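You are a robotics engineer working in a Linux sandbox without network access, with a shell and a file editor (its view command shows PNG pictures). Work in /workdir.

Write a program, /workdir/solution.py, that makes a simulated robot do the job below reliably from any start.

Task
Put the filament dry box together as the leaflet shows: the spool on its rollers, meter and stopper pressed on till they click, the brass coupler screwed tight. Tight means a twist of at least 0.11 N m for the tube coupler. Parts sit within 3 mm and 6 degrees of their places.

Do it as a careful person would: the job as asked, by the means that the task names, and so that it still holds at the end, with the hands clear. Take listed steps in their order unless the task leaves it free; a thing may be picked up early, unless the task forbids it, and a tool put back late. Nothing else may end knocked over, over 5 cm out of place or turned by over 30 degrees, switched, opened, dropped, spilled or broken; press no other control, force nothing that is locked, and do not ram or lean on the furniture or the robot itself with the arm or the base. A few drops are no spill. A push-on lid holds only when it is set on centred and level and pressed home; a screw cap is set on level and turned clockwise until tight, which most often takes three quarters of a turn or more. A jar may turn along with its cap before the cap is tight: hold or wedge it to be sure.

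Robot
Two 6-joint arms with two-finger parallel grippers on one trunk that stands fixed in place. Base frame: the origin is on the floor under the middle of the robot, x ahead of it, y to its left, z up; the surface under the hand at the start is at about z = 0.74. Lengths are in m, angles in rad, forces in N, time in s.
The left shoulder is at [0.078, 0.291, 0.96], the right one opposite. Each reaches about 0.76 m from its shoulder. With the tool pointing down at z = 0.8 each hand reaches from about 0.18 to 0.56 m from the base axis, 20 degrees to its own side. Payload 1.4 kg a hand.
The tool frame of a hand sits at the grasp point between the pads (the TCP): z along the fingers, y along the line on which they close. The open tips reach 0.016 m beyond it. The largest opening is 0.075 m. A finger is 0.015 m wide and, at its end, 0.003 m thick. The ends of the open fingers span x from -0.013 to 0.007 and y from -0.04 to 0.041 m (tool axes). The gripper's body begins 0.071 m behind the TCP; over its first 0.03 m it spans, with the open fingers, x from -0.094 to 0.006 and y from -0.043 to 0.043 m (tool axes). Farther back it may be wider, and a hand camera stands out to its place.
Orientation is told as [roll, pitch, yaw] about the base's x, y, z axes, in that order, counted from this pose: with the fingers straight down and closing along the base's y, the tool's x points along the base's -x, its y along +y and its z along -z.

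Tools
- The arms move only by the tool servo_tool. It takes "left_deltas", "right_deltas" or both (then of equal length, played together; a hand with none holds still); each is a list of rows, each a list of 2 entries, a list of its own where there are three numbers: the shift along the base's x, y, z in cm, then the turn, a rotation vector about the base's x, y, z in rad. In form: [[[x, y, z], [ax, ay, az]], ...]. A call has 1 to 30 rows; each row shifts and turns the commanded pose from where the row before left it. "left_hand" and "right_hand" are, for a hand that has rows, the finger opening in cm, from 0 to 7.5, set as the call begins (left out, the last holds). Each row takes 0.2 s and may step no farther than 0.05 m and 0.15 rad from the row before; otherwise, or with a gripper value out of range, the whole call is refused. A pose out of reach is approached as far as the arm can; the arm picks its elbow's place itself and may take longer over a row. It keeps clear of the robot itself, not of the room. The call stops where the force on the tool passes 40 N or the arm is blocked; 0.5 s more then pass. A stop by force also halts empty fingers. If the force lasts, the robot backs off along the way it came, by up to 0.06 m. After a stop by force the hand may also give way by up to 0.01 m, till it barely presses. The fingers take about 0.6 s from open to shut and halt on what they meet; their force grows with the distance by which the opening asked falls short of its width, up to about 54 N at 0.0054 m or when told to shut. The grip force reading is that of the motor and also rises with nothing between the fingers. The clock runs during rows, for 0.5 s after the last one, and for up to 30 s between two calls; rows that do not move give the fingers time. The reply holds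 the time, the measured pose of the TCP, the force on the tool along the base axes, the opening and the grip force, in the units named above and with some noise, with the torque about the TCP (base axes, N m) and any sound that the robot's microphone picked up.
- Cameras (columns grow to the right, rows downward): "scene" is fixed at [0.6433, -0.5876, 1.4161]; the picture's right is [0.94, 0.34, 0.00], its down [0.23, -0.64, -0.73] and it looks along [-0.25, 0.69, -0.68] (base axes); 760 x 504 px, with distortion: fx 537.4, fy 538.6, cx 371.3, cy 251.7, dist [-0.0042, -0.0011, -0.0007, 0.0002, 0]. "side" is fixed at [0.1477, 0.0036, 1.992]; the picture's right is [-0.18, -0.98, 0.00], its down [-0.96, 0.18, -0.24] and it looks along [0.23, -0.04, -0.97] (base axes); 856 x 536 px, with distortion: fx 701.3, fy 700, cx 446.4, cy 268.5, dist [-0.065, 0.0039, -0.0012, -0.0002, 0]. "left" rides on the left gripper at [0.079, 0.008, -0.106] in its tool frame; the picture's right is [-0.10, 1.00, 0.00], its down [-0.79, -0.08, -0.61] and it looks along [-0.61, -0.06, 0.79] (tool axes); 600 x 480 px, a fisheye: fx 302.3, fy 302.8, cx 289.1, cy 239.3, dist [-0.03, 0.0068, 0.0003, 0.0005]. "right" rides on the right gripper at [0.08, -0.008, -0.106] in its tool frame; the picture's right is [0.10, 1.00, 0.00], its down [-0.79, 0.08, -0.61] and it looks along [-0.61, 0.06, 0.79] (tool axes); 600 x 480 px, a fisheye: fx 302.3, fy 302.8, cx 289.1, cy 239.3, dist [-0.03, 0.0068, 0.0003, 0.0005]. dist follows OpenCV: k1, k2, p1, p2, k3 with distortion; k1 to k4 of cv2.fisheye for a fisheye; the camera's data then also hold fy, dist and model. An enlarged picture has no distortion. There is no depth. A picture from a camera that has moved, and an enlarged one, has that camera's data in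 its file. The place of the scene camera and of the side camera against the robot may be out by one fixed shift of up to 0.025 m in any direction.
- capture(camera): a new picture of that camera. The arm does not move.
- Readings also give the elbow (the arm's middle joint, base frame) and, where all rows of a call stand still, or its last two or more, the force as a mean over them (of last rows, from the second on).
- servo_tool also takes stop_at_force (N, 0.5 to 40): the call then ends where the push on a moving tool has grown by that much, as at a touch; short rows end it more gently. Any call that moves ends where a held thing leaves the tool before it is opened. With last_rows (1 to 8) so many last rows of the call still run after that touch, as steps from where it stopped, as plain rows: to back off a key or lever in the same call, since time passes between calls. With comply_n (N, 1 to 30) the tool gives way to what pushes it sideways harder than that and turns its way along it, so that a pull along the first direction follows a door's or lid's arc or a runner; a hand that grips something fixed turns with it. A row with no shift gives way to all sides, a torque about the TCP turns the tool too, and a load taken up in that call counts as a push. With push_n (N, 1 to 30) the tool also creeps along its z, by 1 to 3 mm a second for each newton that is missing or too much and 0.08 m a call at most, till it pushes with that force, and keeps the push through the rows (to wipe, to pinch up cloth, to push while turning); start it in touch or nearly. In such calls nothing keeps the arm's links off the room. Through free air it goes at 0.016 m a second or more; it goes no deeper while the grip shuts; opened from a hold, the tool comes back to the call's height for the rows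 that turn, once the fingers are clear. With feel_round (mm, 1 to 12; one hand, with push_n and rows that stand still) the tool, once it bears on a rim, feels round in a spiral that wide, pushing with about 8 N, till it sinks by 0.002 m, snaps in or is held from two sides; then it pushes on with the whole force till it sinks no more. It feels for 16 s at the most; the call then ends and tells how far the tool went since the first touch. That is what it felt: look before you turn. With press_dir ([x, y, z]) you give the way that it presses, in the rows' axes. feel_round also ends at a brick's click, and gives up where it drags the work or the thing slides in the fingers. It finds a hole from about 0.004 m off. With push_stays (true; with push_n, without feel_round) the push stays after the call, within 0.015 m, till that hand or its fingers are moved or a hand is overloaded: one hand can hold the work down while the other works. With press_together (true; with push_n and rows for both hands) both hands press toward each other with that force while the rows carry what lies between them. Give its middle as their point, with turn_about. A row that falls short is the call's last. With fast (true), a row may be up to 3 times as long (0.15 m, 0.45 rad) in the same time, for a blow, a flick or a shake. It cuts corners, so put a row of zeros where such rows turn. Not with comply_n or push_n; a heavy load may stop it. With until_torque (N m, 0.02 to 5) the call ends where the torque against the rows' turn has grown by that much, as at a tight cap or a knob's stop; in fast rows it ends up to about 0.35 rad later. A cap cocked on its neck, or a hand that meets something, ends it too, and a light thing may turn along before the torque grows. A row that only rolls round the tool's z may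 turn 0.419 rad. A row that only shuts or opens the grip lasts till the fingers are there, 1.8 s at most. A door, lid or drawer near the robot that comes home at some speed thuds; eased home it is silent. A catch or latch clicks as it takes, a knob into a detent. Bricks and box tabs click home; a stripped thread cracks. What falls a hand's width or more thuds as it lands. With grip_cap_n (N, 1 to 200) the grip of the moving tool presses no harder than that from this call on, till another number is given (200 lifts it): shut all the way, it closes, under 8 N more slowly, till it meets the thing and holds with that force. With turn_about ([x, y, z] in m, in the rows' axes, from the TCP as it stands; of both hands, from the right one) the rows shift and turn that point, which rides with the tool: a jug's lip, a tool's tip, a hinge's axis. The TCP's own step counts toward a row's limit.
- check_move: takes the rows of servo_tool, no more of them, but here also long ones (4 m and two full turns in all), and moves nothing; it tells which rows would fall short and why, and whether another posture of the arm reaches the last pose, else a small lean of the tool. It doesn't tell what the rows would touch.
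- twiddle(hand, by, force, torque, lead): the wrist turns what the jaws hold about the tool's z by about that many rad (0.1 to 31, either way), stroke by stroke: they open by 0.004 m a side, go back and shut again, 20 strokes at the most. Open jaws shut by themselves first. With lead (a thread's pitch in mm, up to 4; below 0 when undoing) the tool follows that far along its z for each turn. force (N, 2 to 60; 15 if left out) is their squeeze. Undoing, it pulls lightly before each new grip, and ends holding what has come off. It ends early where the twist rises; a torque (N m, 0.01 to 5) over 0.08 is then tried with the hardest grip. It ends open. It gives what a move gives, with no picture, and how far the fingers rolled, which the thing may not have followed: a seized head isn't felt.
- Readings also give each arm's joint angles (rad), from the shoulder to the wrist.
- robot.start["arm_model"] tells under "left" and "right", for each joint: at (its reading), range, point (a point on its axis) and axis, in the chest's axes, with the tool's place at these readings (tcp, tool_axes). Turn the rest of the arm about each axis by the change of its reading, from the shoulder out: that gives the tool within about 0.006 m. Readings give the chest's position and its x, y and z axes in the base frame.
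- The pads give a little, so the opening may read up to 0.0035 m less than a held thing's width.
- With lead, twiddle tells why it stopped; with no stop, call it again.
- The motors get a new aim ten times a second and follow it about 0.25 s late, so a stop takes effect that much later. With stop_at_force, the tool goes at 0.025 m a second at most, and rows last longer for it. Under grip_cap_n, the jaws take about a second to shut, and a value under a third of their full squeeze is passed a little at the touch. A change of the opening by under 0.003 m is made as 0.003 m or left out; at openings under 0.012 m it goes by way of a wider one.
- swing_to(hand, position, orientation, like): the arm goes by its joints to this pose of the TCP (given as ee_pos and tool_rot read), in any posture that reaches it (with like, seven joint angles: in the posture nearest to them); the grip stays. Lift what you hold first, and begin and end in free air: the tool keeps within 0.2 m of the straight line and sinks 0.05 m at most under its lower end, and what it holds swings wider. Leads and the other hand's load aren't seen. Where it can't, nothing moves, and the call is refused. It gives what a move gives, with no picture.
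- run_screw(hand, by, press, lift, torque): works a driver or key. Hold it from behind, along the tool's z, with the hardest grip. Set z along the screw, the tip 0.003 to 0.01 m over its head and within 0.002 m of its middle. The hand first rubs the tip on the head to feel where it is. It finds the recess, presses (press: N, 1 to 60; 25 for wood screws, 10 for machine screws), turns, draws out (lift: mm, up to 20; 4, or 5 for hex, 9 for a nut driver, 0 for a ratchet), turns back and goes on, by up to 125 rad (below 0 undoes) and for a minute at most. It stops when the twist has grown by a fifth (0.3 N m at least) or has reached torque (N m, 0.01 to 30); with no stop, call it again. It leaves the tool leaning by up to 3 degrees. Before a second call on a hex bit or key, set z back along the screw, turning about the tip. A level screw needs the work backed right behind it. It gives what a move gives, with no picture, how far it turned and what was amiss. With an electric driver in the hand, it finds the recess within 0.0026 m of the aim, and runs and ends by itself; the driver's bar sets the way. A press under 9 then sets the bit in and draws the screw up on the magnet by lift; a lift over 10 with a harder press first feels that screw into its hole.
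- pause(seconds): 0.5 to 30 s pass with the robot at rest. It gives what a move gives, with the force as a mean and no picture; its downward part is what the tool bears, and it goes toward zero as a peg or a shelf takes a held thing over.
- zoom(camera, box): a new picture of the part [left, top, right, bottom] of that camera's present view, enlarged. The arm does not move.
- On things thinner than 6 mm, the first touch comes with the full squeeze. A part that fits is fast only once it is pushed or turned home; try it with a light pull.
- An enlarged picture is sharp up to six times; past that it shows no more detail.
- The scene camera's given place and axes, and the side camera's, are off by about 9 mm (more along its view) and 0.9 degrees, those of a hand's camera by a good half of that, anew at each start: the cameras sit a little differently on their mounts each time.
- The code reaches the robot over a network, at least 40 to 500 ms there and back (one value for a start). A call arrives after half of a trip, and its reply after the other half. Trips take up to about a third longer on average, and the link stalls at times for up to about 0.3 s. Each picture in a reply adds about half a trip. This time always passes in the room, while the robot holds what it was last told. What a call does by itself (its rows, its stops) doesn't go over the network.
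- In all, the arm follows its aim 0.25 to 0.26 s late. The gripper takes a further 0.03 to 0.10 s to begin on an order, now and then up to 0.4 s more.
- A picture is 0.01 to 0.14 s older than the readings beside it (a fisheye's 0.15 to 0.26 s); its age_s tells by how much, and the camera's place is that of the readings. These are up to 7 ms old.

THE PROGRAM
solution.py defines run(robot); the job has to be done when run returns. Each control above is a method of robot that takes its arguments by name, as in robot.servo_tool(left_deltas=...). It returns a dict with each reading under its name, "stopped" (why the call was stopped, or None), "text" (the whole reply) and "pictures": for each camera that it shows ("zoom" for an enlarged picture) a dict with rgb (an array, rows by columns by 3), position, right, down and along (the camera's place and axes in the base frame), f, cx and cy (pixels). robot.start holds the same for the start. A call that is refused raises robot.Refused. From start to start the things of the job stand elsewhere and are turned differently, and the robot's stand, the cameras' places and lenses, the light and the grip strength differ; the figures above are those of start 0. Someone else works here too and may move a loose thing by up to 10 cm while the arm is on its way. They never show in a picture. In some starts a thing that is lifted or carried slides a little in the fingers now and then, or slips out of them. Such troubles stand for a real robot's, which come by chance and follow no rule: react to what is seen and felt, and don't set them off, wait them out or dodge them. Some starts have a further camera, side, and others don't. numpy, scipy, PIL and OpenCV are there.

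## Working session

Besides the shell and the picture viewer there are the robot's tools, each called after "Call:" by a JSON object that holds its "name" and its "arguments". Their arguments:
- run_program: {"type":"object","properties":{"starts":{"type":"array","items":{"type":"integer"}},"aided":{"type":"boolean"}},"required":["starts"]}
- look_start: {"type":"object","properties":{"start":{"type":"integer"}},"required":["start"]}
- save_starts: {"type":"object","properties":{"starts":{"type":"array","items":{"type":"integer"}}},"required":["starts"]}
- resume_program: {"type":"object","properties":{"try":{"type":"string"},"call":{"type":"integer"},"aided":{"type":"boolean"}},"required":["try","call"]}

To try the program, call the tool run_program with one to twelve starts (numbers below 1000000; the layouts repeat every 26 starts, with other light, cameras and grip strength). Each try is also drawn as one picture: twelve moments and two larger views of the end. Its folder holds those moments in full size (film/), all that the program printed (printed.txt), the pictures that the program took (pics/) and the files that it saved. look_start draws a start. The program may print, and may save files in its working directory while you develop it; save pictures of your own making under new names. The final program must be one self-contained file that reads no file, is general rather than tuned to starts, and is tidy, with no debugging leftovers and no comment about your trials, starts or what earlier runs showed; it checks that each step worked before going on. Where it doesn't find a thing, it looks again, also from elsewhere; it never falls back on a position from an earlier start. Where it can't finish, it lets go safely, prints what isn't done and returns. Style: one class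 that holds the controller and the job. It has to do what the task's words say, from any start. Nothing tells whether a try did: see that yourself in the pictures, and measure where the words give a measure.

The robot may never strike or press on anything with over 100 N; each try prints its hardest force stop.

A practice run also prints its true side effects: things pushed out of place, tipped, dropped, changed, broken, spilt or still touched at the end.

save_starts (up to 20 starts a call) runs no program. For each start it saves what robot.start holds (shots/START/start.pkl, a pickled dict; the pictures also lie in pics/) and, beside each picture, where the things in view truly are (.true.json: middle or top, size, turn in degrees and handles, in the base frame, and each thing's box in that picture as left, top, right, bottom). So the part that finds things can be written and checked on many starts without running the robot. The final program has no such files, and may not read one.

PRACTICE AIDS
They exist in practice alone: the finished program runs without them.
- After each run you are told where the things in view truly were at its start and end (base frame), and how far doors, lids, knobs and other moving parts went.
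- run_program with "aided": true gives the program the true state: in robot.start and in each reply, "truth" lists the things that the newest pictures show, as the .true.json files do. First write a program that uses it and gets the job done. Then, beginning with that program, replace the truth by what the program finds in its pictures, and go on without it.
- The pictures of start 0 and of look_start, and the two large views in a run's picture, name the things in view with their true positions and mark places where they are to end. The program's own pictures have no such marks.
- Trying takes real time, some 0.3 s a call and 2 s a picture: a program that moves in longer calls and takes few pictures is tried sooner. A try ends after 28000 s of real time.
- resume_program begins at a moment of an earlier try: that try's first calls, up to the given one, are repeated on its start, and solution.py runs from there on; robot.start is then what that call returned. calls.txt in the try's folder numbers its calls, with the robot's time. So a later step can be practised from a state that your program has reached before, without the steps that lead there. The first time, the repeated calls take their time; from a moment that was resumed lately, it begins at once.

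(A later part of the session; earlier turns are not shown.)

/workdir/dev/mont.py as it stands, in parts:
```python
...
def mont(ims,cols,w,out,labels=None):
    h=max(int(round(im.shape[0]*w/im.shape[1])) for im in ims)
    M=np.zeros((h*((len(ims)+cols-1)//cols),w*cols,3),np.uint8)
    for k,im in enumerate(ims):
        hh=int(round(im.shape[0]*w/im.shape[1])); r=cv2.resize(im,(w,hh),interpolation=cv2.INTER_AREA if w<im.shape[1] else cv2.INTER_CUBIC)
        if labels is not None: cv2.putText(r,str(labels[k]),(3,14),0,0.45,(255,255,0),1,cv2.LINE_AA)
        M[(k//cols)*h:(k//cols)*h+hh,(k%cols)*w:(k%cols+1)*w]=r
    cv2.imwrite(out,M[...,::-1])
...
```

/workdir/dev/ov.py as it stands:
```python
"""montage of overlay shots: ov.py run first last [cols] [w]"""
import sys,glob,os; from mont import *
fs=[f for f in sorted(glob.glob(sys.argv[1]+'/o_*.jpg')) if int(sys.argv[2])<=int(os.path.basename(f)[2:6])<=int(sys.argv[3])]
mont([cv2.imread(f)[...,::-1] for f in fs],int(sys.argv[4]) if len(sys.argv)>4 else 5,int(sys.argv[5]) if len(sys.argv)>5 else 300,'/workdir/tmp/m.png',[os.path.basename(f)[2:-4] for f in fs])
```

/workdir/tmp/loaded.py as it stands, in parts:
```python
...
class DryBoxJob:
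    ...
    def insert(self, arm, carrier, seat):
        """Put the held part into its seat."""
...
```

View /workdir/runs/032_start68/film.png

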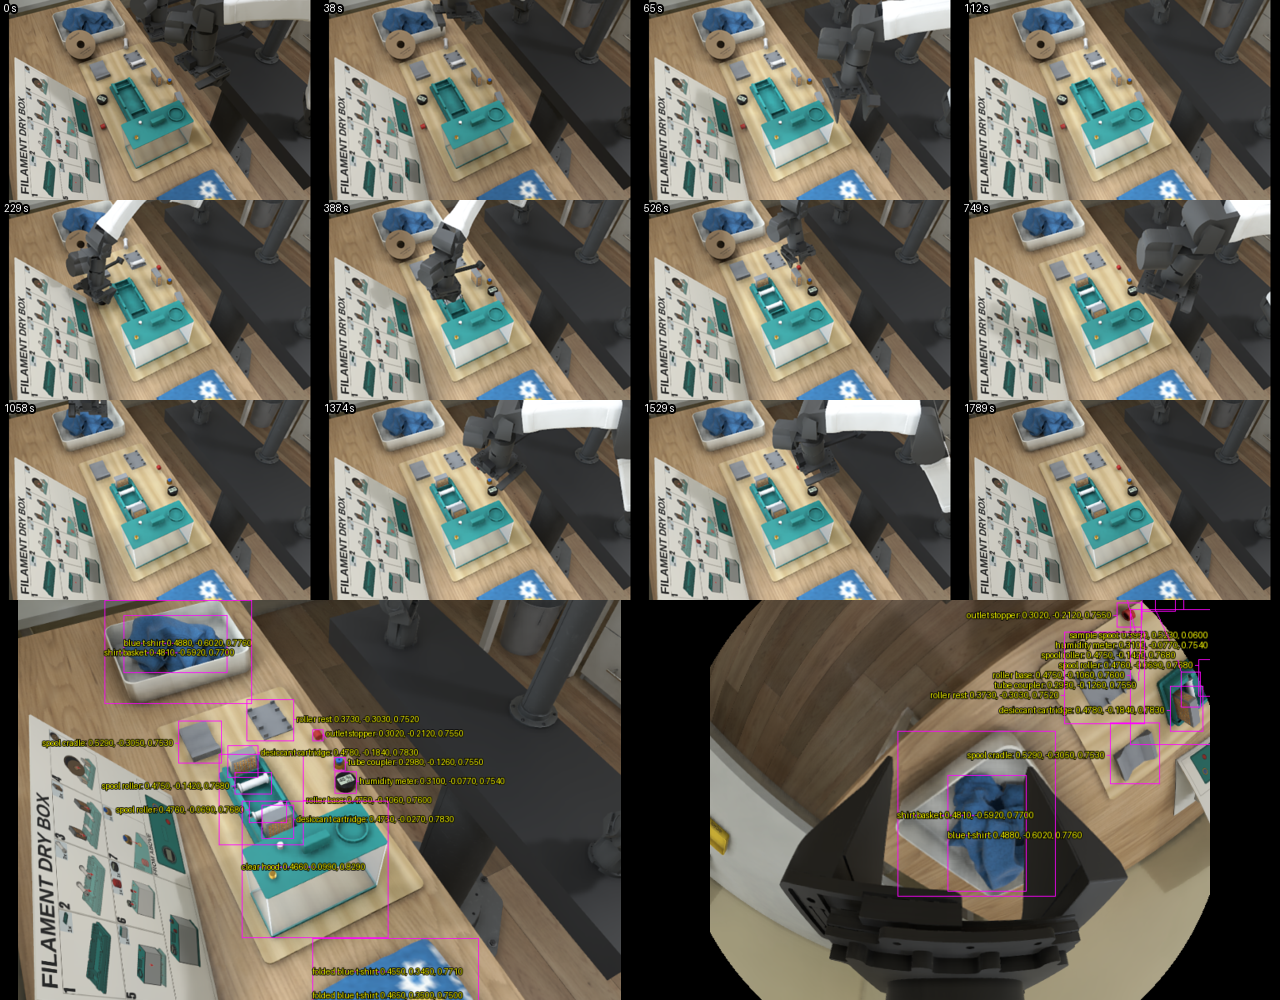

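```bash
cd /workdir && cat src/e_kinds.py && python3 dev/ov.py runs/032_start68 232 252 4 400
```

```text
# ---------------------------------------------------------------- what is known of each kind of thing

def attitudes(tilts, yaws, axis=Y):
    """Ways to lie: each a tilt with the yaws that it may have, all in degrees."""
    return [(spin(axis * tilt * DEG), yaws) for tilt in tilts]


def filling(solid):
    """Balls (x, y, z, radius) that fill a box or drum."""
    radius = np.clip(solid.half.min() / 2, min(solid.half.min(), 5 * MM), 20 * MM)
    inner = solid.half - radius
    points = block(*(np.linspace(-half, half, int(np.ceil(half / radius / 0.9)) + 1) for half in inner))
    if solid.round:
        points[:, :2] *= np.minimum(1, inner[0] / np.maximum(length(points[:, :2]), 1e-9))[:, None]
    return np.c_[carry(solid.frame, points), np.full(len(points), radius)]


def kind(name, paints, voxel, rests, solids):
    """paints: the colours it is searched by; voxel: the search's grain in mm; rests: how it may lie;
    solids: the room it takes up."""
    balls = np.concatenate([filling(solid) for solid in solids])
    return Record(name=name, shape=SHAPES[name], paints=paints, voxel=voxel * MM, rests=rests, solids=solids, balls=balls,
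                  core=np.random.default_rng(0).choice(balls[:, :3], 30), size=length(SHAPES[name].high - SHAPES[name].low))


HALF_TURN, FULL_TURN, FLAT = range(0, 180, 15), range(0, 360, 15), attitudes([0], [0])
KINDS = {k.name: k for k in (
    kind("base", ["teal"], 10, attitudes([0], range(0, 180, 9)),
         [upright_box((-102, 102), (-48, 48), (0, 7)), upright_box((-95, 95), (31, 40), (0, 29)),
          upright_box((-95, 95), (-40, -31), (0, 29)), upright_box((62, 94), (-31, 31), (0, 24)),
          upright_box((-94, -62), (-31, 31), (0, 24))]),
    kind("loaded base", ["teal", "purple"], 10, attitudes([0], range(0, 180, 9)), [upright_box((-102, 102), (-48, 48), (0, 139))]),
    kind("hood", ["teal"], 10, attitudes([0], range(0, 360, 9)),
         [upright_box((-99, 99), (-44, 44), (0, 143)), upright_box((-22, 22), (-7, 7), (140, 167)),
          upright_drum(24.3, (140, 149.3), (-62, 0)), upright_drum(5, (140, 151), (46, -22)),
          upright_drum(5, (140, 151), (76, 16))]),
    kind("leaflet", ["paper"], 10, attitudes([0], range(-40, 41, 4)),
         [box(pose(turn(Y * LEAFLET_SLANT), (0.078, 0, 0.127)), (0.005, 0.21, 0.15)), upright_box((60, 230), (-210, 210), (0, 100))]),
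    kind("basket", ["paper"], 10, attitudes([0], range(0, 180, 9)),
         [upright_box((-149, 149), (-119, 119), (0, 63)), upright_box((-115, 115), (-80, 80), (0, 100))]),
    kind("board", ["lit grey", "pale"], 10, attitudes([0], range(0, 360, 3)),
         [upright_box((-285, 285), (-150, 150), (0, 6)), upright_box((147, 243), (-110, -42), (0, 8.5)),
          upright_box((147, 243), (-110, -101), (0, 18)), upright_box((147, 243), (-51, -42), (0, 18)),
          upright_box((156, 244), (50, 110), (0, 12)), upright_box((156, 172), (50, 110), (0, 21)),
          upright_box((228, 244), (50, 110), (0, 21)), upright_box((-600, -310), (-150, 150), (0, 48))]),
    kind("spool", ["purple", "lit card"], 7, attitudes([90], HALF_TURN) + attitudes([70, 52, 35], FULL_TURN) + FLAT,
         [upright_drum(60, (-22, 22))]),
    kind("cartridge", ["lit grey", "lit granule"], 4,
         attitudes([0, 90], HALF_TURN) + attitudes([30, 62], FULL_TURN) + attitudes([90], HALF_TURN, X),
         [upright_box((-11, 11), (-25, 25), (-29, 29))]),
    kind("roller", ["lit white"], 4, attitudes([90], HALF_TURN) + FLAT,
         [upright_drum(8, (-36.5, 36.5)), upright_drum(10.5, (24, 29.6)), upright_drum(10.5, (-29.6, -24))]),
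    kind("meter", ["black", "lit display"], 4, attitudes([0], range(0, 180, 20)), [upright_drum(20.5, (-8, 8))]),
    kind("stopper", ["red"], 4, FLAT + attitudes([90], range(0, 360, 30)), [upright_drum(8.5, (-7.7, 7.7))]),
    kind("coupler", ["lit brass", "blue"], 4, FLAT + attitudes([100], range(0, 360, 30)) + attitudes([180], [0]),
         [upright_drum(11, (-9, 3)), upright_drum(7, (0, 9))]),
)}

PAD = np.array([1, 0, 10.5]) * MM        # where the pads bear on a small thing, in the tool frame


def grips(*families):
    """Tool poses in a part's frame. Each family is (point between the pads in mm, closing axis, the fingers'
    direction, pitches about the closing axis in degrees, width in mm, cost)."""
    tools, widths, costs = [], [], []
    for point, closing, fingers, pitches, width, cost in families:
        upright = pose(np.c_[np.cross(closing, fingers), closing, fingers], np.array(point) * MM)
        tools += [upright @ spin(Y * pitch * DEG) @ shift(-PAD) for pitch in pitches]
        widths += [width * MM] * len(pitches)
        costs += [cost] * len(pitches)
    return Record(tools=np.array(tools), widths=np.array(widths), costs=np.array(costs, float))


# Poses of the shut hand that put the lowest edge of its fingertips on the origin, from above.
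TIPS = np.array([0.6, 0, 16]) * MM
POKES = np.array([spin(Z * yaw * DEG) @ spin(Y * (180 + pitch) * DEG) @ shift(X * np.sign(pitch) * 4 * MM - TIPS)
                  for yaw in range(0, 360, 15) for pitch in range(-45, 36, 10)])


def pinches(level, closing, pitches, width):
    """Families of grips on a round part from above. The fingertips reach down to a level of the part, in mm,
    and stay clear of the table if it lies on its side."""
    families = []
    for pitch in pitches:
        cos, sin = np.cos(pitch * DEG), np.sin(pitch * DEG)
        back = np.sign(sin) * max(0, 5.5 * abs(sin) + 6 * abs(cos) + 2.7 - width / 2)
        families.append((np.cross(closing, Z) * back + Z * (level + 5.5 * cos + 5 * abs(sin)), closing, -Z, [pitch], width, 0))
    return families


def pick_ups(width, height):
    """Families of further grips that only serve to take a small drum that lies on its side or upside down."""
    return ([((1.5, 0, 0), side * Y, -X, range(-50, 51, 10), width, 0.3) for side in (-1, 1)]
            + [((1.5, 0, 0), side * Z, -X, [0], height, 0.3) for side in (-1, 1)]
            + [(point * [-1, 1, -1], Y, Z, *rest) for point, _, _, *rest in pinches(-3, Y, (-50, -40, 20, 30), width)])


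def handling(name, squeeze, weight, rim, looks, leeway, turns, stands, grips):
    """squeeze and weight in N; rim: the height over its seat at which a part that is off centre lands, and looks: those
    at which it is lined up, in mm; leeway: how far aside, up (mm) and turned (degrees) it may seem when it is seated;
    turns: its symmetries; stands: the attitudes in which it may be put aside."""
    vars(KINDS[name]).update(squeeze=squeeze, weight=weight, rim=rim * MM, looks=np.array(looks) * MM,
                             leeway=np.multiply(leeway, [MM, MM, DEG]), turns=np.array(turns), stands=stands, grips=grips)


def yawed(step, span=180, attitude=np.eye(4)):
    return [each @ attitude for each in spins(Z, np.arange(0, span, step) * DEG)]


ON_SIDE, ROUND = spin(Y * np.pi / 2), yawed(10, 360)
ROUND_BOTH_WAYS = ROUND + yawed(10, 360, spin(X * np.pi))
ANY_WAY_DOWN = [np.eye(4)] + yawed(90, 360, ON_SIDE) + yawed(180, 360, spin(X * 110 * DEG))      # the last drop on their side
SLIGHT, STEEP = range(-40, 41, 10), range(-70, 71, 10)
handling("roller", 20, 0.2, 17.5, (36, 24), (4, 4, 6), ROUND_BOTH_WAYS, yawed(45, 180, ON_SIDE),
         grips(*[((1, 0, z), Y, -X, STEEP, 16, abs(z) / 40) for z in (-10, 0, 10)]))
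handling("cartridge", 20, 0.4, 16.5, (35, 23), (4, 5, 6), [np.eye(4)] + [spin(axis * np.pi) for axis in (X, Y, Z)],
         yawed(45) + yawed(45, 180, ON_SIDE),
         grips(*[((0, 0, z), X, -Z, STEEP, 22, cost) for z, cost in ((12, 0), (19, 0.3))],
               *[((0, 0, z), Y, -Z, STEEP, 50, cost) for z, cost in ((12, 0.15), (19, 0.45))],
               ((0, 0, 0), Y, -X, SLIGHT, 50, 0.3)))
handling("spool", 30, 3.0, 4.5, (40, 26, 11), (2.8, 3.5, 3.5), ROUND_BOTH_WAYS, yawed(30, 180, ON_SIDE),
         grips(*[((r, 0, 0), Z, -X, range(-45, 46, 15), 44, cost) for r, cost in ((33, 0), (45, 0.5))],
               *[((36.5, side * aside, 14), side * X, -Z, [pitch], 47.5, 2)      # by the hub's hole and the rim
                 for side in (-1, 1) for pitch, aside in ((-40, -4), (-30, -1), (-20, 2), (-10, 4), (0, 6))]))
handling("hood", 30, 2.5, 21.5, (146, 136, 75, 40, 28), (4, 4, 2.5), [np.eye(4)], yawed(45, 360),
         grips(*[((0, 0, 153), axis * s, -Z, range(-50, 51, 5), width, cost)
                 for axis, width, cost in ((X, 44, 0), (Y, 14, 1)) for s in (-1, 1)]))
handling("meter", 25, 0.2, 6.3, (25, 13), (4, 3.8, 5), [np.eye(4)], yawed(60, 360),
         grips(*[family for each in ROUND for family in pinches(0.5, each[:3, 0], SLIGHT, 41)]))
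handling("stopper", 25, 0.05, 8.2, (27, 15), (4, 4.5, 10), ROUND, ANY_WAY_DOWN,
         grips(*pinches(-2.7, Y, STEEP, 17), *pick_ups(17, 15.4)))
handling("coupler", 20, 0.2, 9, (28, 16), (4, 7, 10), ROUND, ANY_WAY_DOWN,
         grips(*pinches(-4.5, Y, STEEP, 21.6), *pick_ups(21.6, 18)))


def seats(*places, attitude=np.eye(4)):
    return [shift(np.array(place) * MM) @ attitude for place in places]


# Where each kind of part belongs: the thing that carries it, and its poses in that thing's frame.
SEATS = {
    "roller": ("base", seats((-36, 0, 22), (36, 0, 22), attitude=spin(X * np.pi / 2))),
    "cartridge": ("base", seats((-78, 0, 36.5), (78, 0, 36.5))),
    "spool": ("base", seats((0, 0, 79), attitude=spin(X * np.pi / 2))),
    "hood": ("base", seats((0, 0, 7.5)) + seats((0, 0, 7.5), attitude=spin(Z * np.pi))),
    "stopper": ("hood", seats((46, -22, 150))),
    "meter": ("hood", seats((-62, 0, 151))),
    "coupler": ("hood", seats((76, 16, 152))),
}

PARTS = ("roller 1", "roller 2", "cartridge 1", "cartridge 2", "spool", "hood", "stopper", "meter", "coupler")
SEARCH_ORDER = ("leaflet", "spool", "basket", "meter", "stopper", "coupler", *PARTS[:4], "board")
STEPS = (PARTS[:4], PARTS[2:5], PARTS[5:])      # parts that are checked together
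PRESSED = ("stopper", "meter")
SMALL = ("stopper", "coupler")
FASTENED = (*PRESSED, "coupler")
PRESSING = (9, 15, 21, 26, 31, 35, 39)    # N
SCREW_STEP = 2.8 * DEG
RISING = 0.14                             # N m, the most twist that the joints' friction shows by itself
RESISTING = ((0.33, 1), (0.27, 2), (0.2, 8))      # twists that end a stroke when they are read so many steps running
AT_ONCE = 12                              # steps within which a tight coupler resists
MOST_TURNS = 5                            # a coupler that turns on for longer has not caught its thread
HARD, BEARING = 50, 4.5                   # N, the grip and the push while screwing

FURNITURE = [upright_box((-1000, 2000), (-2000, 2000), (0, 740)), *BODY]
UNSEEN = [upright_box((150, 1000), (-1000, 1000), (700, 920)), upright_box((590, 1000), (-1000, 1000), (700, 1020))]
WORK_AREA = np.array([[0.16, -0.72], [0.76, 0.46]])
```

View /workdir/tmp/m.png

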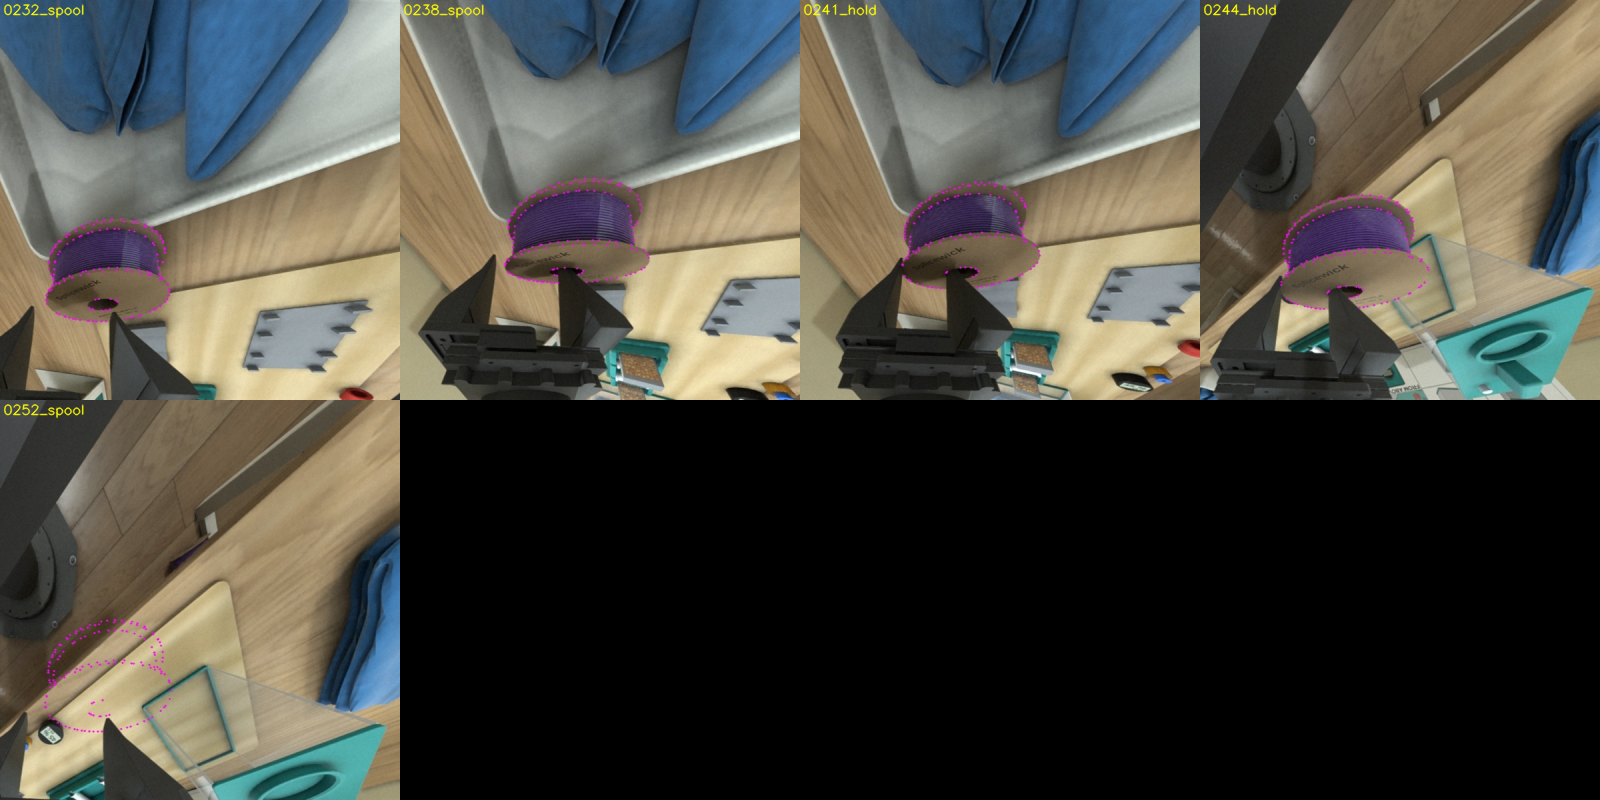

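```bash
cd /workdir && cat dev/calls.py && python3 dev/calls.py runs/032_start29 290 298 0 | cut -c1-330; python3 dev/ov.py runs/032_start38 39 58 4 400; cat dev/devjob.py | head -80; cat tmp/p2.py
```

```text
"""show calls of a tape: calls.py folder first last arm"""
import sys; sys.path.insert(0,'/workdir/dev')
from views import *
folder=sys.argv[1]; a,b=map(int,sys.argv[2:4]); k=int(sys.argv[4])
job,_=load_views(folder,0,0); arm=job.arms[k]; rp=Replay(folder)
for n,(name,kw,r) in enumerate(rp.log,1):
    if a<=n<=b and not isinstance(r,str) and 'left_ee_pos' in r:
        q=solve_joints(inverse(arm.foot)@job.reported_tool(r,arm.name)); rows=kw.get(arm.name+'_deltas')
        print(n,name,len(rows or []),'sum',np.round(np.sum(rows,0).ravel()*[10,10,10,1000,1000,1000]) if rows else '','pos',mm(r[arm.name+'_ee_pos']),'q',np.round(q*100),'F',r[arm.name+'_ft_force'],r['stopped'] or '')
290 servo_tool 1 sum [0. 0. 0. 0. 0. 0.] pos [480.9  57.5 858.6] q [-52.  79. 121.  86.  11. -48.] F [0.3, -0.4, 0.1] 
291 servo_tool 10 sum [-12.  -6.  63. -26. -28.   5.] pos [466.7  56.9 899.6] q [-53.  71. 117.  98.  11. -50.] F [-0.2, -0.1, -2.3] 
293 servo_tool 30 sum [   10.   -63.   -61.   453.    54. -1890.] pos [479.3 -11.6 870. ] q [-73. 110.  60. 131.   5. 120.] F [1.9, -1.5, 0.9] 
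294 servo_tool 3 sum [ 2.  1. -6. -1.  1. -3.] pos [479.9 -11.  851.7] q [-73. 111.  65. 127.   5. 122.] F [4.0, -4.2, 0.1] 
295 swing_to 0 sum  pos [479.1 -11.1 851.5] q [-73. 111.  65. 127.   5. 122.] F [-1.3, 0.9, -0.9] 
296 servo_tool 2 sum [-1. -1. -0.  3.  1. -1.] pos [477.3 -10.6 848.4] q [-74. 111.  66. 127.   5. 122.] F [2.0, -2.4, 1.1] 
297 servo_tool 1 sum [0. 0. 0. 0. 0. 0.] pos [476.4  -9.9 848.2] q [-74. 110.  67. 126.   5. 122.] F [-3.8, 3.0, -1.7] 
298 servo_tool 6 sum [-4.  4. 12. 21. 24.  0.] pos [476.7 -10.1 870.4] q [-74. 112.  56. 136.   5. 122.] F [-5.8, 5.3, -1.4] 
"""logging subclass + checkpoints"""
from harness import *
import harness, io
class P(pickle.Pickler):
    def persistent_id(s,o):
        if isinstance(o,Record) and 'voxel' in vars(o): return o.name
class U(pickle.Unpickler):
    def persistent_load(s,p): return KINDS[p]
def mm(v): return np.round(np.asarray(v)*1000,1)
_fit=harness.fit; LAST=[None]
def fit_logged(*a,**k):
    LAST[0]=_fit(*a,**k); return LAST[0]
harness.fit=fit_logged
_cand=harness.candidates
def cand_logged(kind,views,area,levels,things,*a):
    t0=time.process_time(); r=_cand(kind,views,area,levels,things,*a)
    print('    cand',kind.name,len(levels),'levels',f'{time.process_time()-t0:.0f}s',[(round(c.support*100),round(c.score*100),mm(c.pose[:3,3]).round().astype(int).tolist()) for c in r[:3]]); return r
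harness.candidates=cand_logged
class Dev(DryBoxJob):
    verbose=1
    def log(s,*a): print(f'[{s.robot.n} {s.robot.t:.0f}s]',*a)
    def save(s,tag):
        d={k:v for k,v in vars(s).items() if k not in('robot','reply','heard','_v','_press')}
        for v in s.views: v.cache={}
        if tag!='survey': d['views']=[]
        d['_n']=s.robot.n; d['_truth']=s.robot.truth
        P(open(f'state_{tag}.pkl','wb')).dump(d); s.log('checkpoint',tag)
    @classmethod
    def resume(cls,tap,path):
        s=cls.__new__(cls); d=U(open(path,'rb')).load(); tap.n=d.pop('_n'); tap.truth={**d.pop('_truth'),**tap.truth}
        vars(s).update(d); s.robot=tap; s.heard=''; s.reply=tap.start
        for t in s.things.values(): t.fast=getattr(t,'fast',False); t.turned=getattr(t,'turned',0.)
        for a in s.arms: a.mishaps=getattr(a,'mishaps',[]); a.adrift=getattr(a,'adrift',False)
        return s
    def shot(s,tag,view,items):
        cv2.imwrite(f'o_{s.robot.n:04d}_{tag}.jpg',overlay(view,items)[...,::-1])
    def refit(s,thing,view,*a,**k):
        p=thing.pose; r=super().refit(thing,view,*a,**k); f=LAST[0]
        s.log('  refit',thing.name,f'sup {f.support:.2f} seen {f.seen:.2f} moved',mm(between(p,f.pose)))
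        s.shot(thing.name.replace(' ',''),view,[(thing.kind.shape,f.pose)]); return r
    def best_fit(s,*a):
        LAST[0]=r=super().best_fit(*a); return r
    def sight_fingers(s,arm,views):
        r=super().sight_fingers(arm,views); s.log('  fingers',arm.name,f'{r:.2f}',mm(between(arm.reported_mount,arm.mount))); return r
    def orient(s,thing,views):
        p=thing.pose; super().orient(thing,views); a=length(between(p,thing.pose)[3:])/DEG
        if a>1: s.log('  ORIENT',thing.name,f'by {a:.0f} now {np.arccos(np.clip(thing.pose[2,2],-1,1))/DEG:.0f}',[t['tilt'] for t in s.robot.truth.get(thing.name,[])])
    def judge(s,arm,thing):
        r=super().judge(arm,thing); m=s.misfit(thing); s.log('  judge',thing.name,r,mm(m[:2]),f'{m[2]/DEG:.1f}deg',thing.fast,f'{thing.turned:.2f}',s.truth_rel(thing.kind.name)); return r
    def best_poke(s,thing):
        r=super().best_poke(thing); s.log('PRESS',thing.name,r.arm.name,f'cost {r.cost:.2f} tilt {np.arccos(-r.poke[2,2])/DEG:.0f}'); return r
    def entered(s,thing):
        r=super().entered(thing); m=s.misfit(thing); s.log('  entered',r,mm(m[:2]),f'{m[2]/DEG:.1f}deg',s.truth_rel(thing.kind.name)); return r
    def inspect(s,parts):
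        s.log('INSPECT',[p.name for p in parts]); return super().inspect(parts)
    def close_up(s,*a):
        s._v=super().close_up(*a); return s._v
    def check_hold(s,arm):
        g=arm.grasp; super().check_hold(arm); f=LAST[0]
        s.log('  hold',f'open {arm.opening*1000:.1f} sup {f.support:.2f} seen {f.seen:.2f} moved',mm(between(g,arm.grasp)))
        s.shot('hold',s._v,[(arm.held.kind.shape,f.pose)])
    def off(s,arm,frame): return mm(arm.held.pose[:3,3]-frame[:3,3])
    def dip(s,arm,carrier,seat):
        super().dip(arm,carrier,seat); s.log('  dip: off',s.off(arm,carrier.pose@seat),'rim',mm(arm.held.kind.rim))
    def bear_down(s,arm):
        s._press=(true_tool(arm),TIPS)
        try: return super().bear_down(arm)
        finally: s._press=None
    _press=None
    def send(s,arm,*a,**k):
        r=super().send(arm,*a,**k)
        if s._press:
            T,p=s._press; N=true_tool(arm); s.log('   press',mm(carry(N,p)-carry(T,p)),mm(between(T,N)[3:]),'F',arm.force,'T',mm(arm.torque),'lead',mm(arm.command-arm.joints).round())
        return r
    def drive(s,arm,*a,**k):
        p=true_tool(arm); r=super().drive(arm,*a,**k)
        if sys._getframe(1).f_code.co_name=='screw': s.log('  stroke',len(a[0]),mm(between(p,true_tool(arm))),'F',arm.force,'T',mm(arm.torque),s.tr())
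        return r
    def tr(s):
        T=s.robot.truth; return [(T[n][0]['yaw'],T[n][0]['centre'][2]) for n in('coupler','hood') if n in T]
import sys; sys.path.insert(0,'/workdir/dev')
from off import *
for s in sys.argv[1:]:
    job=offline(s); line=f'{s:>2} '; t0=time.process_time(); job.orient(job.things['meter'],job.views)
    for n in PARTS:
        th=job.things[n]; line+='| '+n[:3]+' '
        for k in range(6):
            try:
                p=job.next_move(th) if hasattr(job,'next_move') else job.plan(th)
            except Trouble:
                job.lost=[]; c,ss=job.free_seats(th); line+=f'NONE({np.isfinite(job.access(th,[job.grounded(th)],"take").costs).sum()},{np.isfinite(job.access(th,ss,"seat").costs).sum()}) '; th.pose=ss[0]; th.carrier=c; break
            a=p.thing.pose@p.grip; b=p.carrier.pose@p.seat@p.grip; line+=('' if p.thing is th else p.thing.name[:3]+':')+f'{p.arm.name[0]}{p.cost:.1f}/{np.arccos(min(1,-a[2,2]))/DEG:.0f}'+('H' if abs(p.width-.0475)<1e-4 else '')+' '
            p.thing.pose=p.carrier.pose@p.seat
            if p.carrier is not job.board: th.carrier=p.carrier; break
    try: line+=f'| turn {job.plan(th).cost:.1f}'
    except Trouble: line+='| turn NONE'
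    print(line,round(time.process_time()-t0),flush=True)
```

View /workdir/runs/032_start38/film.png

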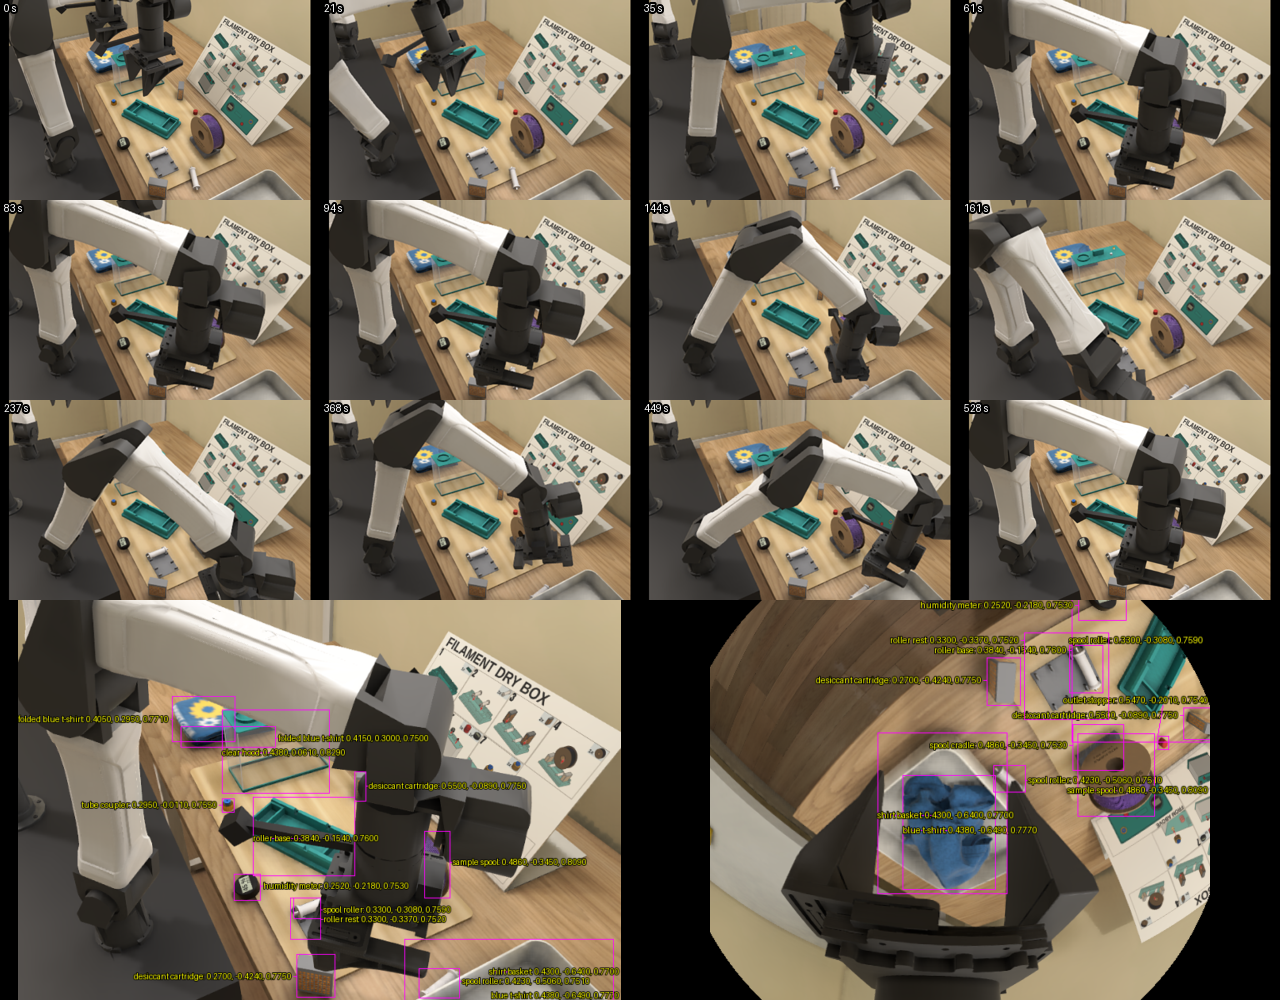

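```bash
cd /workdir && ls runs/032_start38/pics | sed -n '50,75p' | paste -sd' '; cat dev/mont.py; grep -n "basket" src/c_models.py; cat dev/off.py
```

```text
057_zoom.png 059_right.json 059_right.png 062_right.json 062_right.png 064_right.json 064_right.png 067_right.json 067_right.png 070_right.json 070_right.png 072_right.json 072_right.png 074_right.json 074_right.png 077_right.json 077_right.png 080_right.json 080_right.png 082_right.json 082_right.png 084_right.json 084_right.png 086_right.json 086_right.png 089_right.json
import numpy as np, cv2, pickle, sys
def mont(ims,cols,w,out,labels=None):
    h=max(int(round(im.shape[0]*w/im.shape[1])) for im in ims)
    M=np.zeros((h*((len(ims)+cols-1)//cols),w*cols,3),np.uint8)
    for k,im in enumerate(ims):
        hh=int(round(im.shape[0]*w/im.shape[1])); r=cv2.resize(im,(w,hh),interpolation=cv2.INTER_AREA if w<im.shape[1] else cv2.INTER_CUBIC)
        if labels is not None: cv2.putText(r,str(labels[k]),(3,14),0,0.45,(255,255,0),1,cv2.LINE_AA)
        M[(k//cols)*h:(k//cols)*h+hh,(k%cols)*w:(k%cols+1)*w]=r
    cv2.imwrite(out,M[...,::-1])
if __name__=='__main__':
    D=pickle.load(open(sys.argv[1]+'/data.pkl','rb')); idx=[int(a) for a in sys.argv[4:]]
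    mont([D['pics'][i]['rgb'] for i in idx],int(sys.argv[2]),int(sys.argv[3]),'/workdir/tmp/m.png',idx)
35:def basket_shape():
51:    "basket": basket_shape(),
"""offline jobs from saved survey states"""
from devjob import *
class NoRobot: n=0; t=0; truth={}; start={}
def offline(s):
    r=NoRobot(); r.truth={}; return Dev.resume(r,f'/workdir/states/{s}.pkl' if not str(s).endswith('pkl') else s)
```

```bash
cd /workdir && sed -n 30,45p src/c_models.py; python3 - <<'E'
import sys; sys.path.insert(0,'dev')
from mont import mont
import cv2
n=['059','062','064','067','070','072','074','077']
mont([cv2.imread(f'runs/032_start38/pics/{k}_right.png')[...,::-1] for k in n],4,450,'tmp/m.png',n)
E
```

```text
def both_ends(*solids):
    return [(paint, points * [1, 1, s]) for paint, points in solids for s in (-1, 1)]


def basket_shape():
    rim = [slab(145 - inset, 115 - inset, 20 - inset, (0,)) for inset in (0, 4.5)]
    order = np.argsort(np.arctan2(rim[0][:, 1], rim[0][:, 0]))
    outer, inner = rim[0][order], rim[1][order]
    walls = [np.array([outer[k - 1], outer[k], inner[k - 1], inner[k]]) for k in range(len(order))]
    return shape(*[("paper", np.r_[wall, wall + Z * 60]) for wall in walls])


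SPOOL = [("purple", lathe([(53.7, -19.5), (53.7, 19.5)], sides=48)),
         *both_ends(("card", lathe([(60, 19.5), (60, 22)], sides=48)), ("black", lathe([(16, 0), (16, 22.05)], sides=24)))]
CARTRIDGE = [("grey", np.r_[slab(11, 25, 2, (-27.8, 27.8)), slab(9.8, 23.8, 1, (-29, 29))]),
```

View /workdir/tmp/m.png

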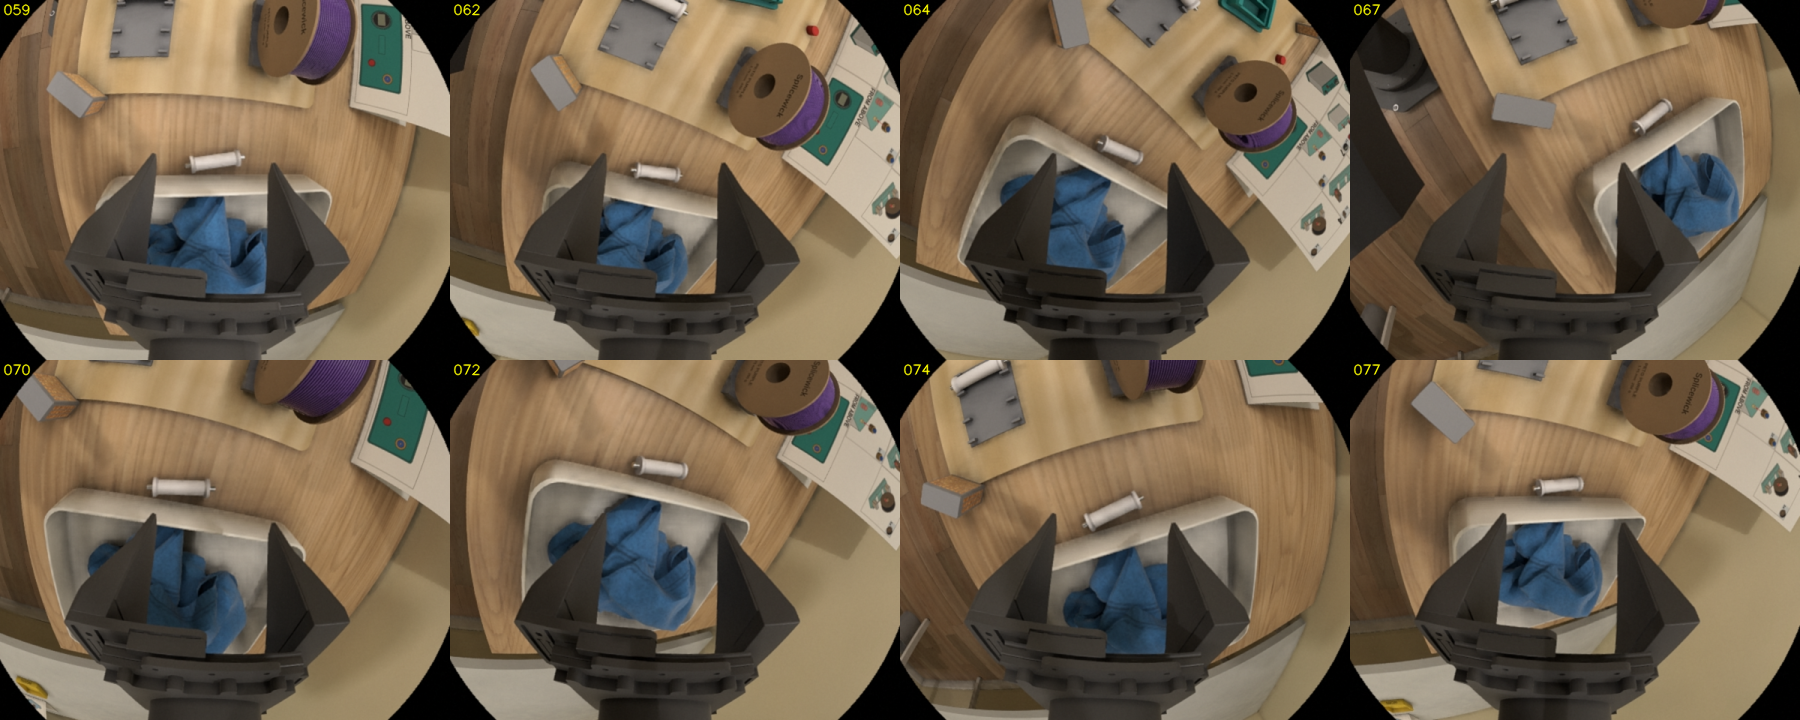

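```bash
cd /workdir && cat src/d_arms.py | sed -n 1,140p; cat dev/views.py
```

```text
# ---------------------------------------------------------------- kinematics

# Joint axes and their offsets from the joint before: swivel, shoulder, elbow, wrist pitch, wrist side, roll.
LINKS = ((Z, (0, 0, 0)), (Y, (0.02, 0, 0)), (Y, (0, 0, 0.264)), (Y, (-0.06, 0, 0.245)), (-X, (0, 0, 0.074)), (Z, (0, 0, 0)))
TOOL_OFFSET = np.array([0.044, 0, 0.1663])
UPPER_ARM, FOREARM, ELBOW_CRANK = 0.264, np.hypot(0.245, 0.06), np.arctan2(0.06, 0.245)
JOINT_LOW = np.array([-2.2, -1.0, ELBOW_CRANK + 0.25, -1.535, -1.535, -2.059])
JOINT_HIGH = np.array([2.2, 2.05, 2.9, 1.535, 1.535, 2.059])
FRICTION_LAG = np.array([8, 22, 14, 13, 16, 14]) * 1e-3      # how far a joint trails its command
STIFFNESS = np.array([80, 80, 80, 12, 10, 10])               # N m per rad
BACKLASH = np.array([3.3, 0, 0, 0, 2.1, 1.5]) * 1e-3
# Expected size of an arm's errors: joint zeros, sag, the foot's pose, the tool's pose.
ERROR_SPREAD = np.repeat([0.03, 0.04, 0.007, 0.012, 0.002, 0.005], [6, 4, 3, 3, 3, 3])


def link_frames(joints):
    """Frames of the six links and of the tool, relative to the arm's foot; joints may be a stack."""
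    frames = [np.eye(4)]
    for k, (axis, offset) in enumerate(LINKS):
        frames.append(frames[-1] @ shift(offset) @ spins(axis, joints[..., k]))
    return frames[1:] + [frames[-1] @ shift(TOOL_OFFSET)]


def solve_joints(tool):
    """Joint angles for tool poses relative to the arm's foot (nan where out of reach)."""
    x, z = tool[..., :3, 0], tool[..., :3, 2]
    wrist = tool[..., :3, 3] - TOOL_OFFSET[0] * x - TOOL_OFFSET[2] * z
    swivel = np.arctan2(wrist[..., 1], wrist[..., 0])
    level = np.swapaxes(spins(Z, swivel)[..., :3, :3], -1, -2)
    x, z, wrist = (np.moveaxis((level @ v[..., None])[..., 0], -1, 0) for v in (x, z, wrist))
    pitch, side = np.arctan2(z[0], z[2]) % (2 * np.pi), np.arcsin(np.clip(z[1], -1, 1))
    out = wrist[0] - LINKS[1][1][0] - LINKS[4][1][2] * np.sin(pitch)
    up = wrist[2] - LINKS[4][1][2] * np.cos(pitch)
    cosine = (out ** 2 + up ** 2 - UPPER_ARM ** 2 - FOREARM ** 2) / (2 * UPPER_ARM * FOREARM)
    bend = np.where(np.abs(cosine) < 1, np.arccos(np.clip(cosine, -1, 1)), np.nan)
    shoulder = np.arctan2(out, up) - np.arctan2(FOREARM * np.sin(bend), UPPER_ARM + FOREARM * np.cos(bend))
    roll = np.arctan2(x[1] * np.cos(side) - (x[0] * np.sin(pitch) + x[2] * np.cos(pitch)) * np.sin(side),
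                      x[0] * np.cos(pitch) - x[2] * np.sin(pitch))
    elbow = bend + ELBOW_CRANK
    return np.stack([swivel, shoulder, elbow, pitch - shoulder - elbow, side, roll], -1)


def gravity_levers(joints):
    """How far the arm reaches out from the shoulder, from the elbow and from the wrist."""
    slopes = np.cumsum(joints[..., 1:4], -1) - [0, ELBOW_CRANK, 0]
    return np.cumsum((np.sin(slopes) * [UPPER_ARM, FOREARM, 0.14])[..., ::-1], -1)[..., ::-1]


def joint_errors(errors, joints):
    """How far the links stand from their readings: zero offsets, and sag in proportion to gravity's lever."""
    sideways = -0.07 * np.sin(joints[..., 4:5]) * np.cos(joints[..., 1:4].sum(-1, keepdims=True))
    still = np.zeros_like(sideways)
    return errors[:6] + np.concatenate([still, errors[6:9] * gravity_levers(joints), -errors[9] * sideways, still], -1)


def friction_lag(arm, joints):
    """How far the joints trail their command the way that they last moved; the shoulder the more, the more it bears."""
    shares, lever = arm.sense.copy(), gravity_levers(joints)[0]
    shares[1] = shares[1] * (0.17 + 2.4 * lever) + 0.08 - 0.63 * lever
    return shares * arm.play


def true_frames(arm, joints, errors=None):
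    """Where the links and the tool of an arm really are, by its calibration."""
    errors = arm.errors if errors is None else errors
    frames = [nudged(arm.foot, errors[10:16]) @ f for f in link_frames(joints + joint_errors(errors, joints))]
    return frames[:-1] + [frames[-1] @ nudged(np.eye(4), errors[16:])]


def true_tool(arm, joints=None):
    return true_frames(arm, arm.joints if joints is None else joints)[-1]


def joints_for(arm, tool):
    """The joint angles at which the tool really has the given poses."""
    ideal = solve_joints(inverse(nudged(arm.foot, arm.errors[10:16])) @ tool @ inverse(nudged(np.eye(4), arm.errors[16:])))
    return ideal - joint_errors(arm.errors, ideal - arm.errors[:6])


def joint_room(joints):
    """Distance from the nearest joint limit, negative where a pose is out of reach."""
    return np.nan_to_num(np.minimum(joints - JOINT_LOW, JOINT_HIGH - joints).min(-1), nan=-1)


def tool_slopes(arm, joints, point):
    """Motion of a point that rides with the tool, and the tool's turn, per joint angle."""
    frames = true_frames(arm, joints)
    axes = [frame[:3, :3] @ axis for frame, (axis, _) in zip(frames, LINKS)]
    return np.array([np.r_[np.cross(axis, point - frame[:3, 3]), axis] for frame, axis in zip(frames, axes)]).T


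def calibrate(arms, sightings, landmark):
    """Errors of the arms, and the pose of a landmark, that best explain how the hand cameras saw it."""
    size = len(ERROR_SPREAD)
    state = np.concatenate([arm.errors for arm in arms] + [np.zeros(6)])
    level = between(landmark, standing([*landmark[:2, 3], BOARD], heading(landmark)))
    expected = np.r_[np.zeros(size * len(arms)), level]
    spread = np.concatenate([ERROR_SPREAD] * len(arms) + [[1, 1, 0.003, 0.012, 0.012, 1]])

    def gaps(values):
        place, result = nudged(landmark, values[-6:]), np.zeros((len(sightings), 6))
        for k, arm in enumerate(arms):
            own = [i for i, s in enumerate(sightings) if s.arm is arm]
            if own:
                tools = true_frames(arm, np.array([sightings[i].joints for i in own]), values[k * size:(k + 1) * size])[-1]
                seen = tools @ arm.mount @ np.array([sightings[i].from_camera for i in own])
                result[own] = np.c_[seen[:, :3, 3] - place[:3, 3], turn_of(seen @ inverse(place))]
        return result / np.repeat([0.0009, 0.004], 3)

    for _ in range(4):
        now = gaps(state)
        weight = np.repeat(1 / (1 + (now ** 2).sum(1) / (4 * np.median((now ** 2).sum(1)) + 12)), 6)
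        slopes = np.stack([(gaps(state + 1e-6 * e) - now).ravel() for e in np.eye(len(state))], 1) / 1e-6
        state = state - np.linalg.solve(slopes.T @ (slopes * weight[:, None]) + np.diag(spread ** -2),
                                        slopes.T @ (now.ravel() * weight) + (state - expected) / spread ** 2)
    return [state[k * size:(k + 1) * size] for k in range(len(arms))], nudged(landmark, state[-6:])


# ---------------------------------------------------------------- clearance

FAR = 0.03              # clearances beyond this are not told apart
BODY_MARGIN = 0.009     # what the robot keeps between an arm and its body
FOREARM_BALLS = np.array([(-0.06, 0, 0.1), (-0.06, 0, 0.17), (-0.06, 0, 0.245)])
WRIST_BALLS = np.array([(0, 0, 0.04), (-0.06, 0, 0.074)])


def box(frame, half_sizes):
    return Record(frame=frame, half=np.array(half_sizes, float), round=False)


def drum(frame, radius, half_height):
    return Record(frame=frame, half=np.array([radius, radius, half_height], float), round=True)


def upright_box(x, y, z):
    """A box from three (low, high) pairs in mm."""
    limits = np.array([x, y, z]) * MM
    return box(shift(limits.mean(1)), np.diff(limits)[:, 0] / 2)
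"""views of a run between two calls, posed with the run's final calibration"""
import sys; sys.path.insert(0,'/workdir/dev')
from devjob import *
class Fake:
    start={}; truth={}; n=0; t=0
def load_views(folder,first,last,zooms=False):
    job=Dev.resume(Fake(),folder+'/state_end.pkl'); rp=Replay(folder); out=[]; files=list(rp.files); joints={}
    for n,(name,k,r) in enumerate(rp.log,1):
        if isinstance(r,str): continue
        if 'left_ee_pos' in r:
            for arm in job.arms: joints[arm.name]=(solve_joints(inverse(arm.foot)@job.reported_tool(r,arm.name)),r[arm.name+'_opening'])
        for a,p in (r.get('pictures') or {}).items():
            f=files.pop(0)
            if first<=n<=last and (name=='capture' or zooms and name=='zoom'):
                arm=job.arms[k['camera']=='right']; lens=arm.lens if name=='capture' else {x:p[x] for x in('f','cx','cy')}
                v=job.posed(Record(rgb=cv2.imread(f)[...,::-1].copy(),lens=lens,arm=arm,joints=joints[arm.name][0],opening=joints[arm.name][1])); v.n=n; v.truth=r.get('truth'); out.append(v)
    return job,out
def joints_at(job,folder,n):
    rp=Replay(folder)
    for name,k,r in rp.log[:n][::-1]:
        if not isinstance(r,str) and 'left_ee_pos' in r: return [solve_joints(inverse(arm.foot)@job.reported_tool(r,arm.name)) for arm in job.arms]
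```

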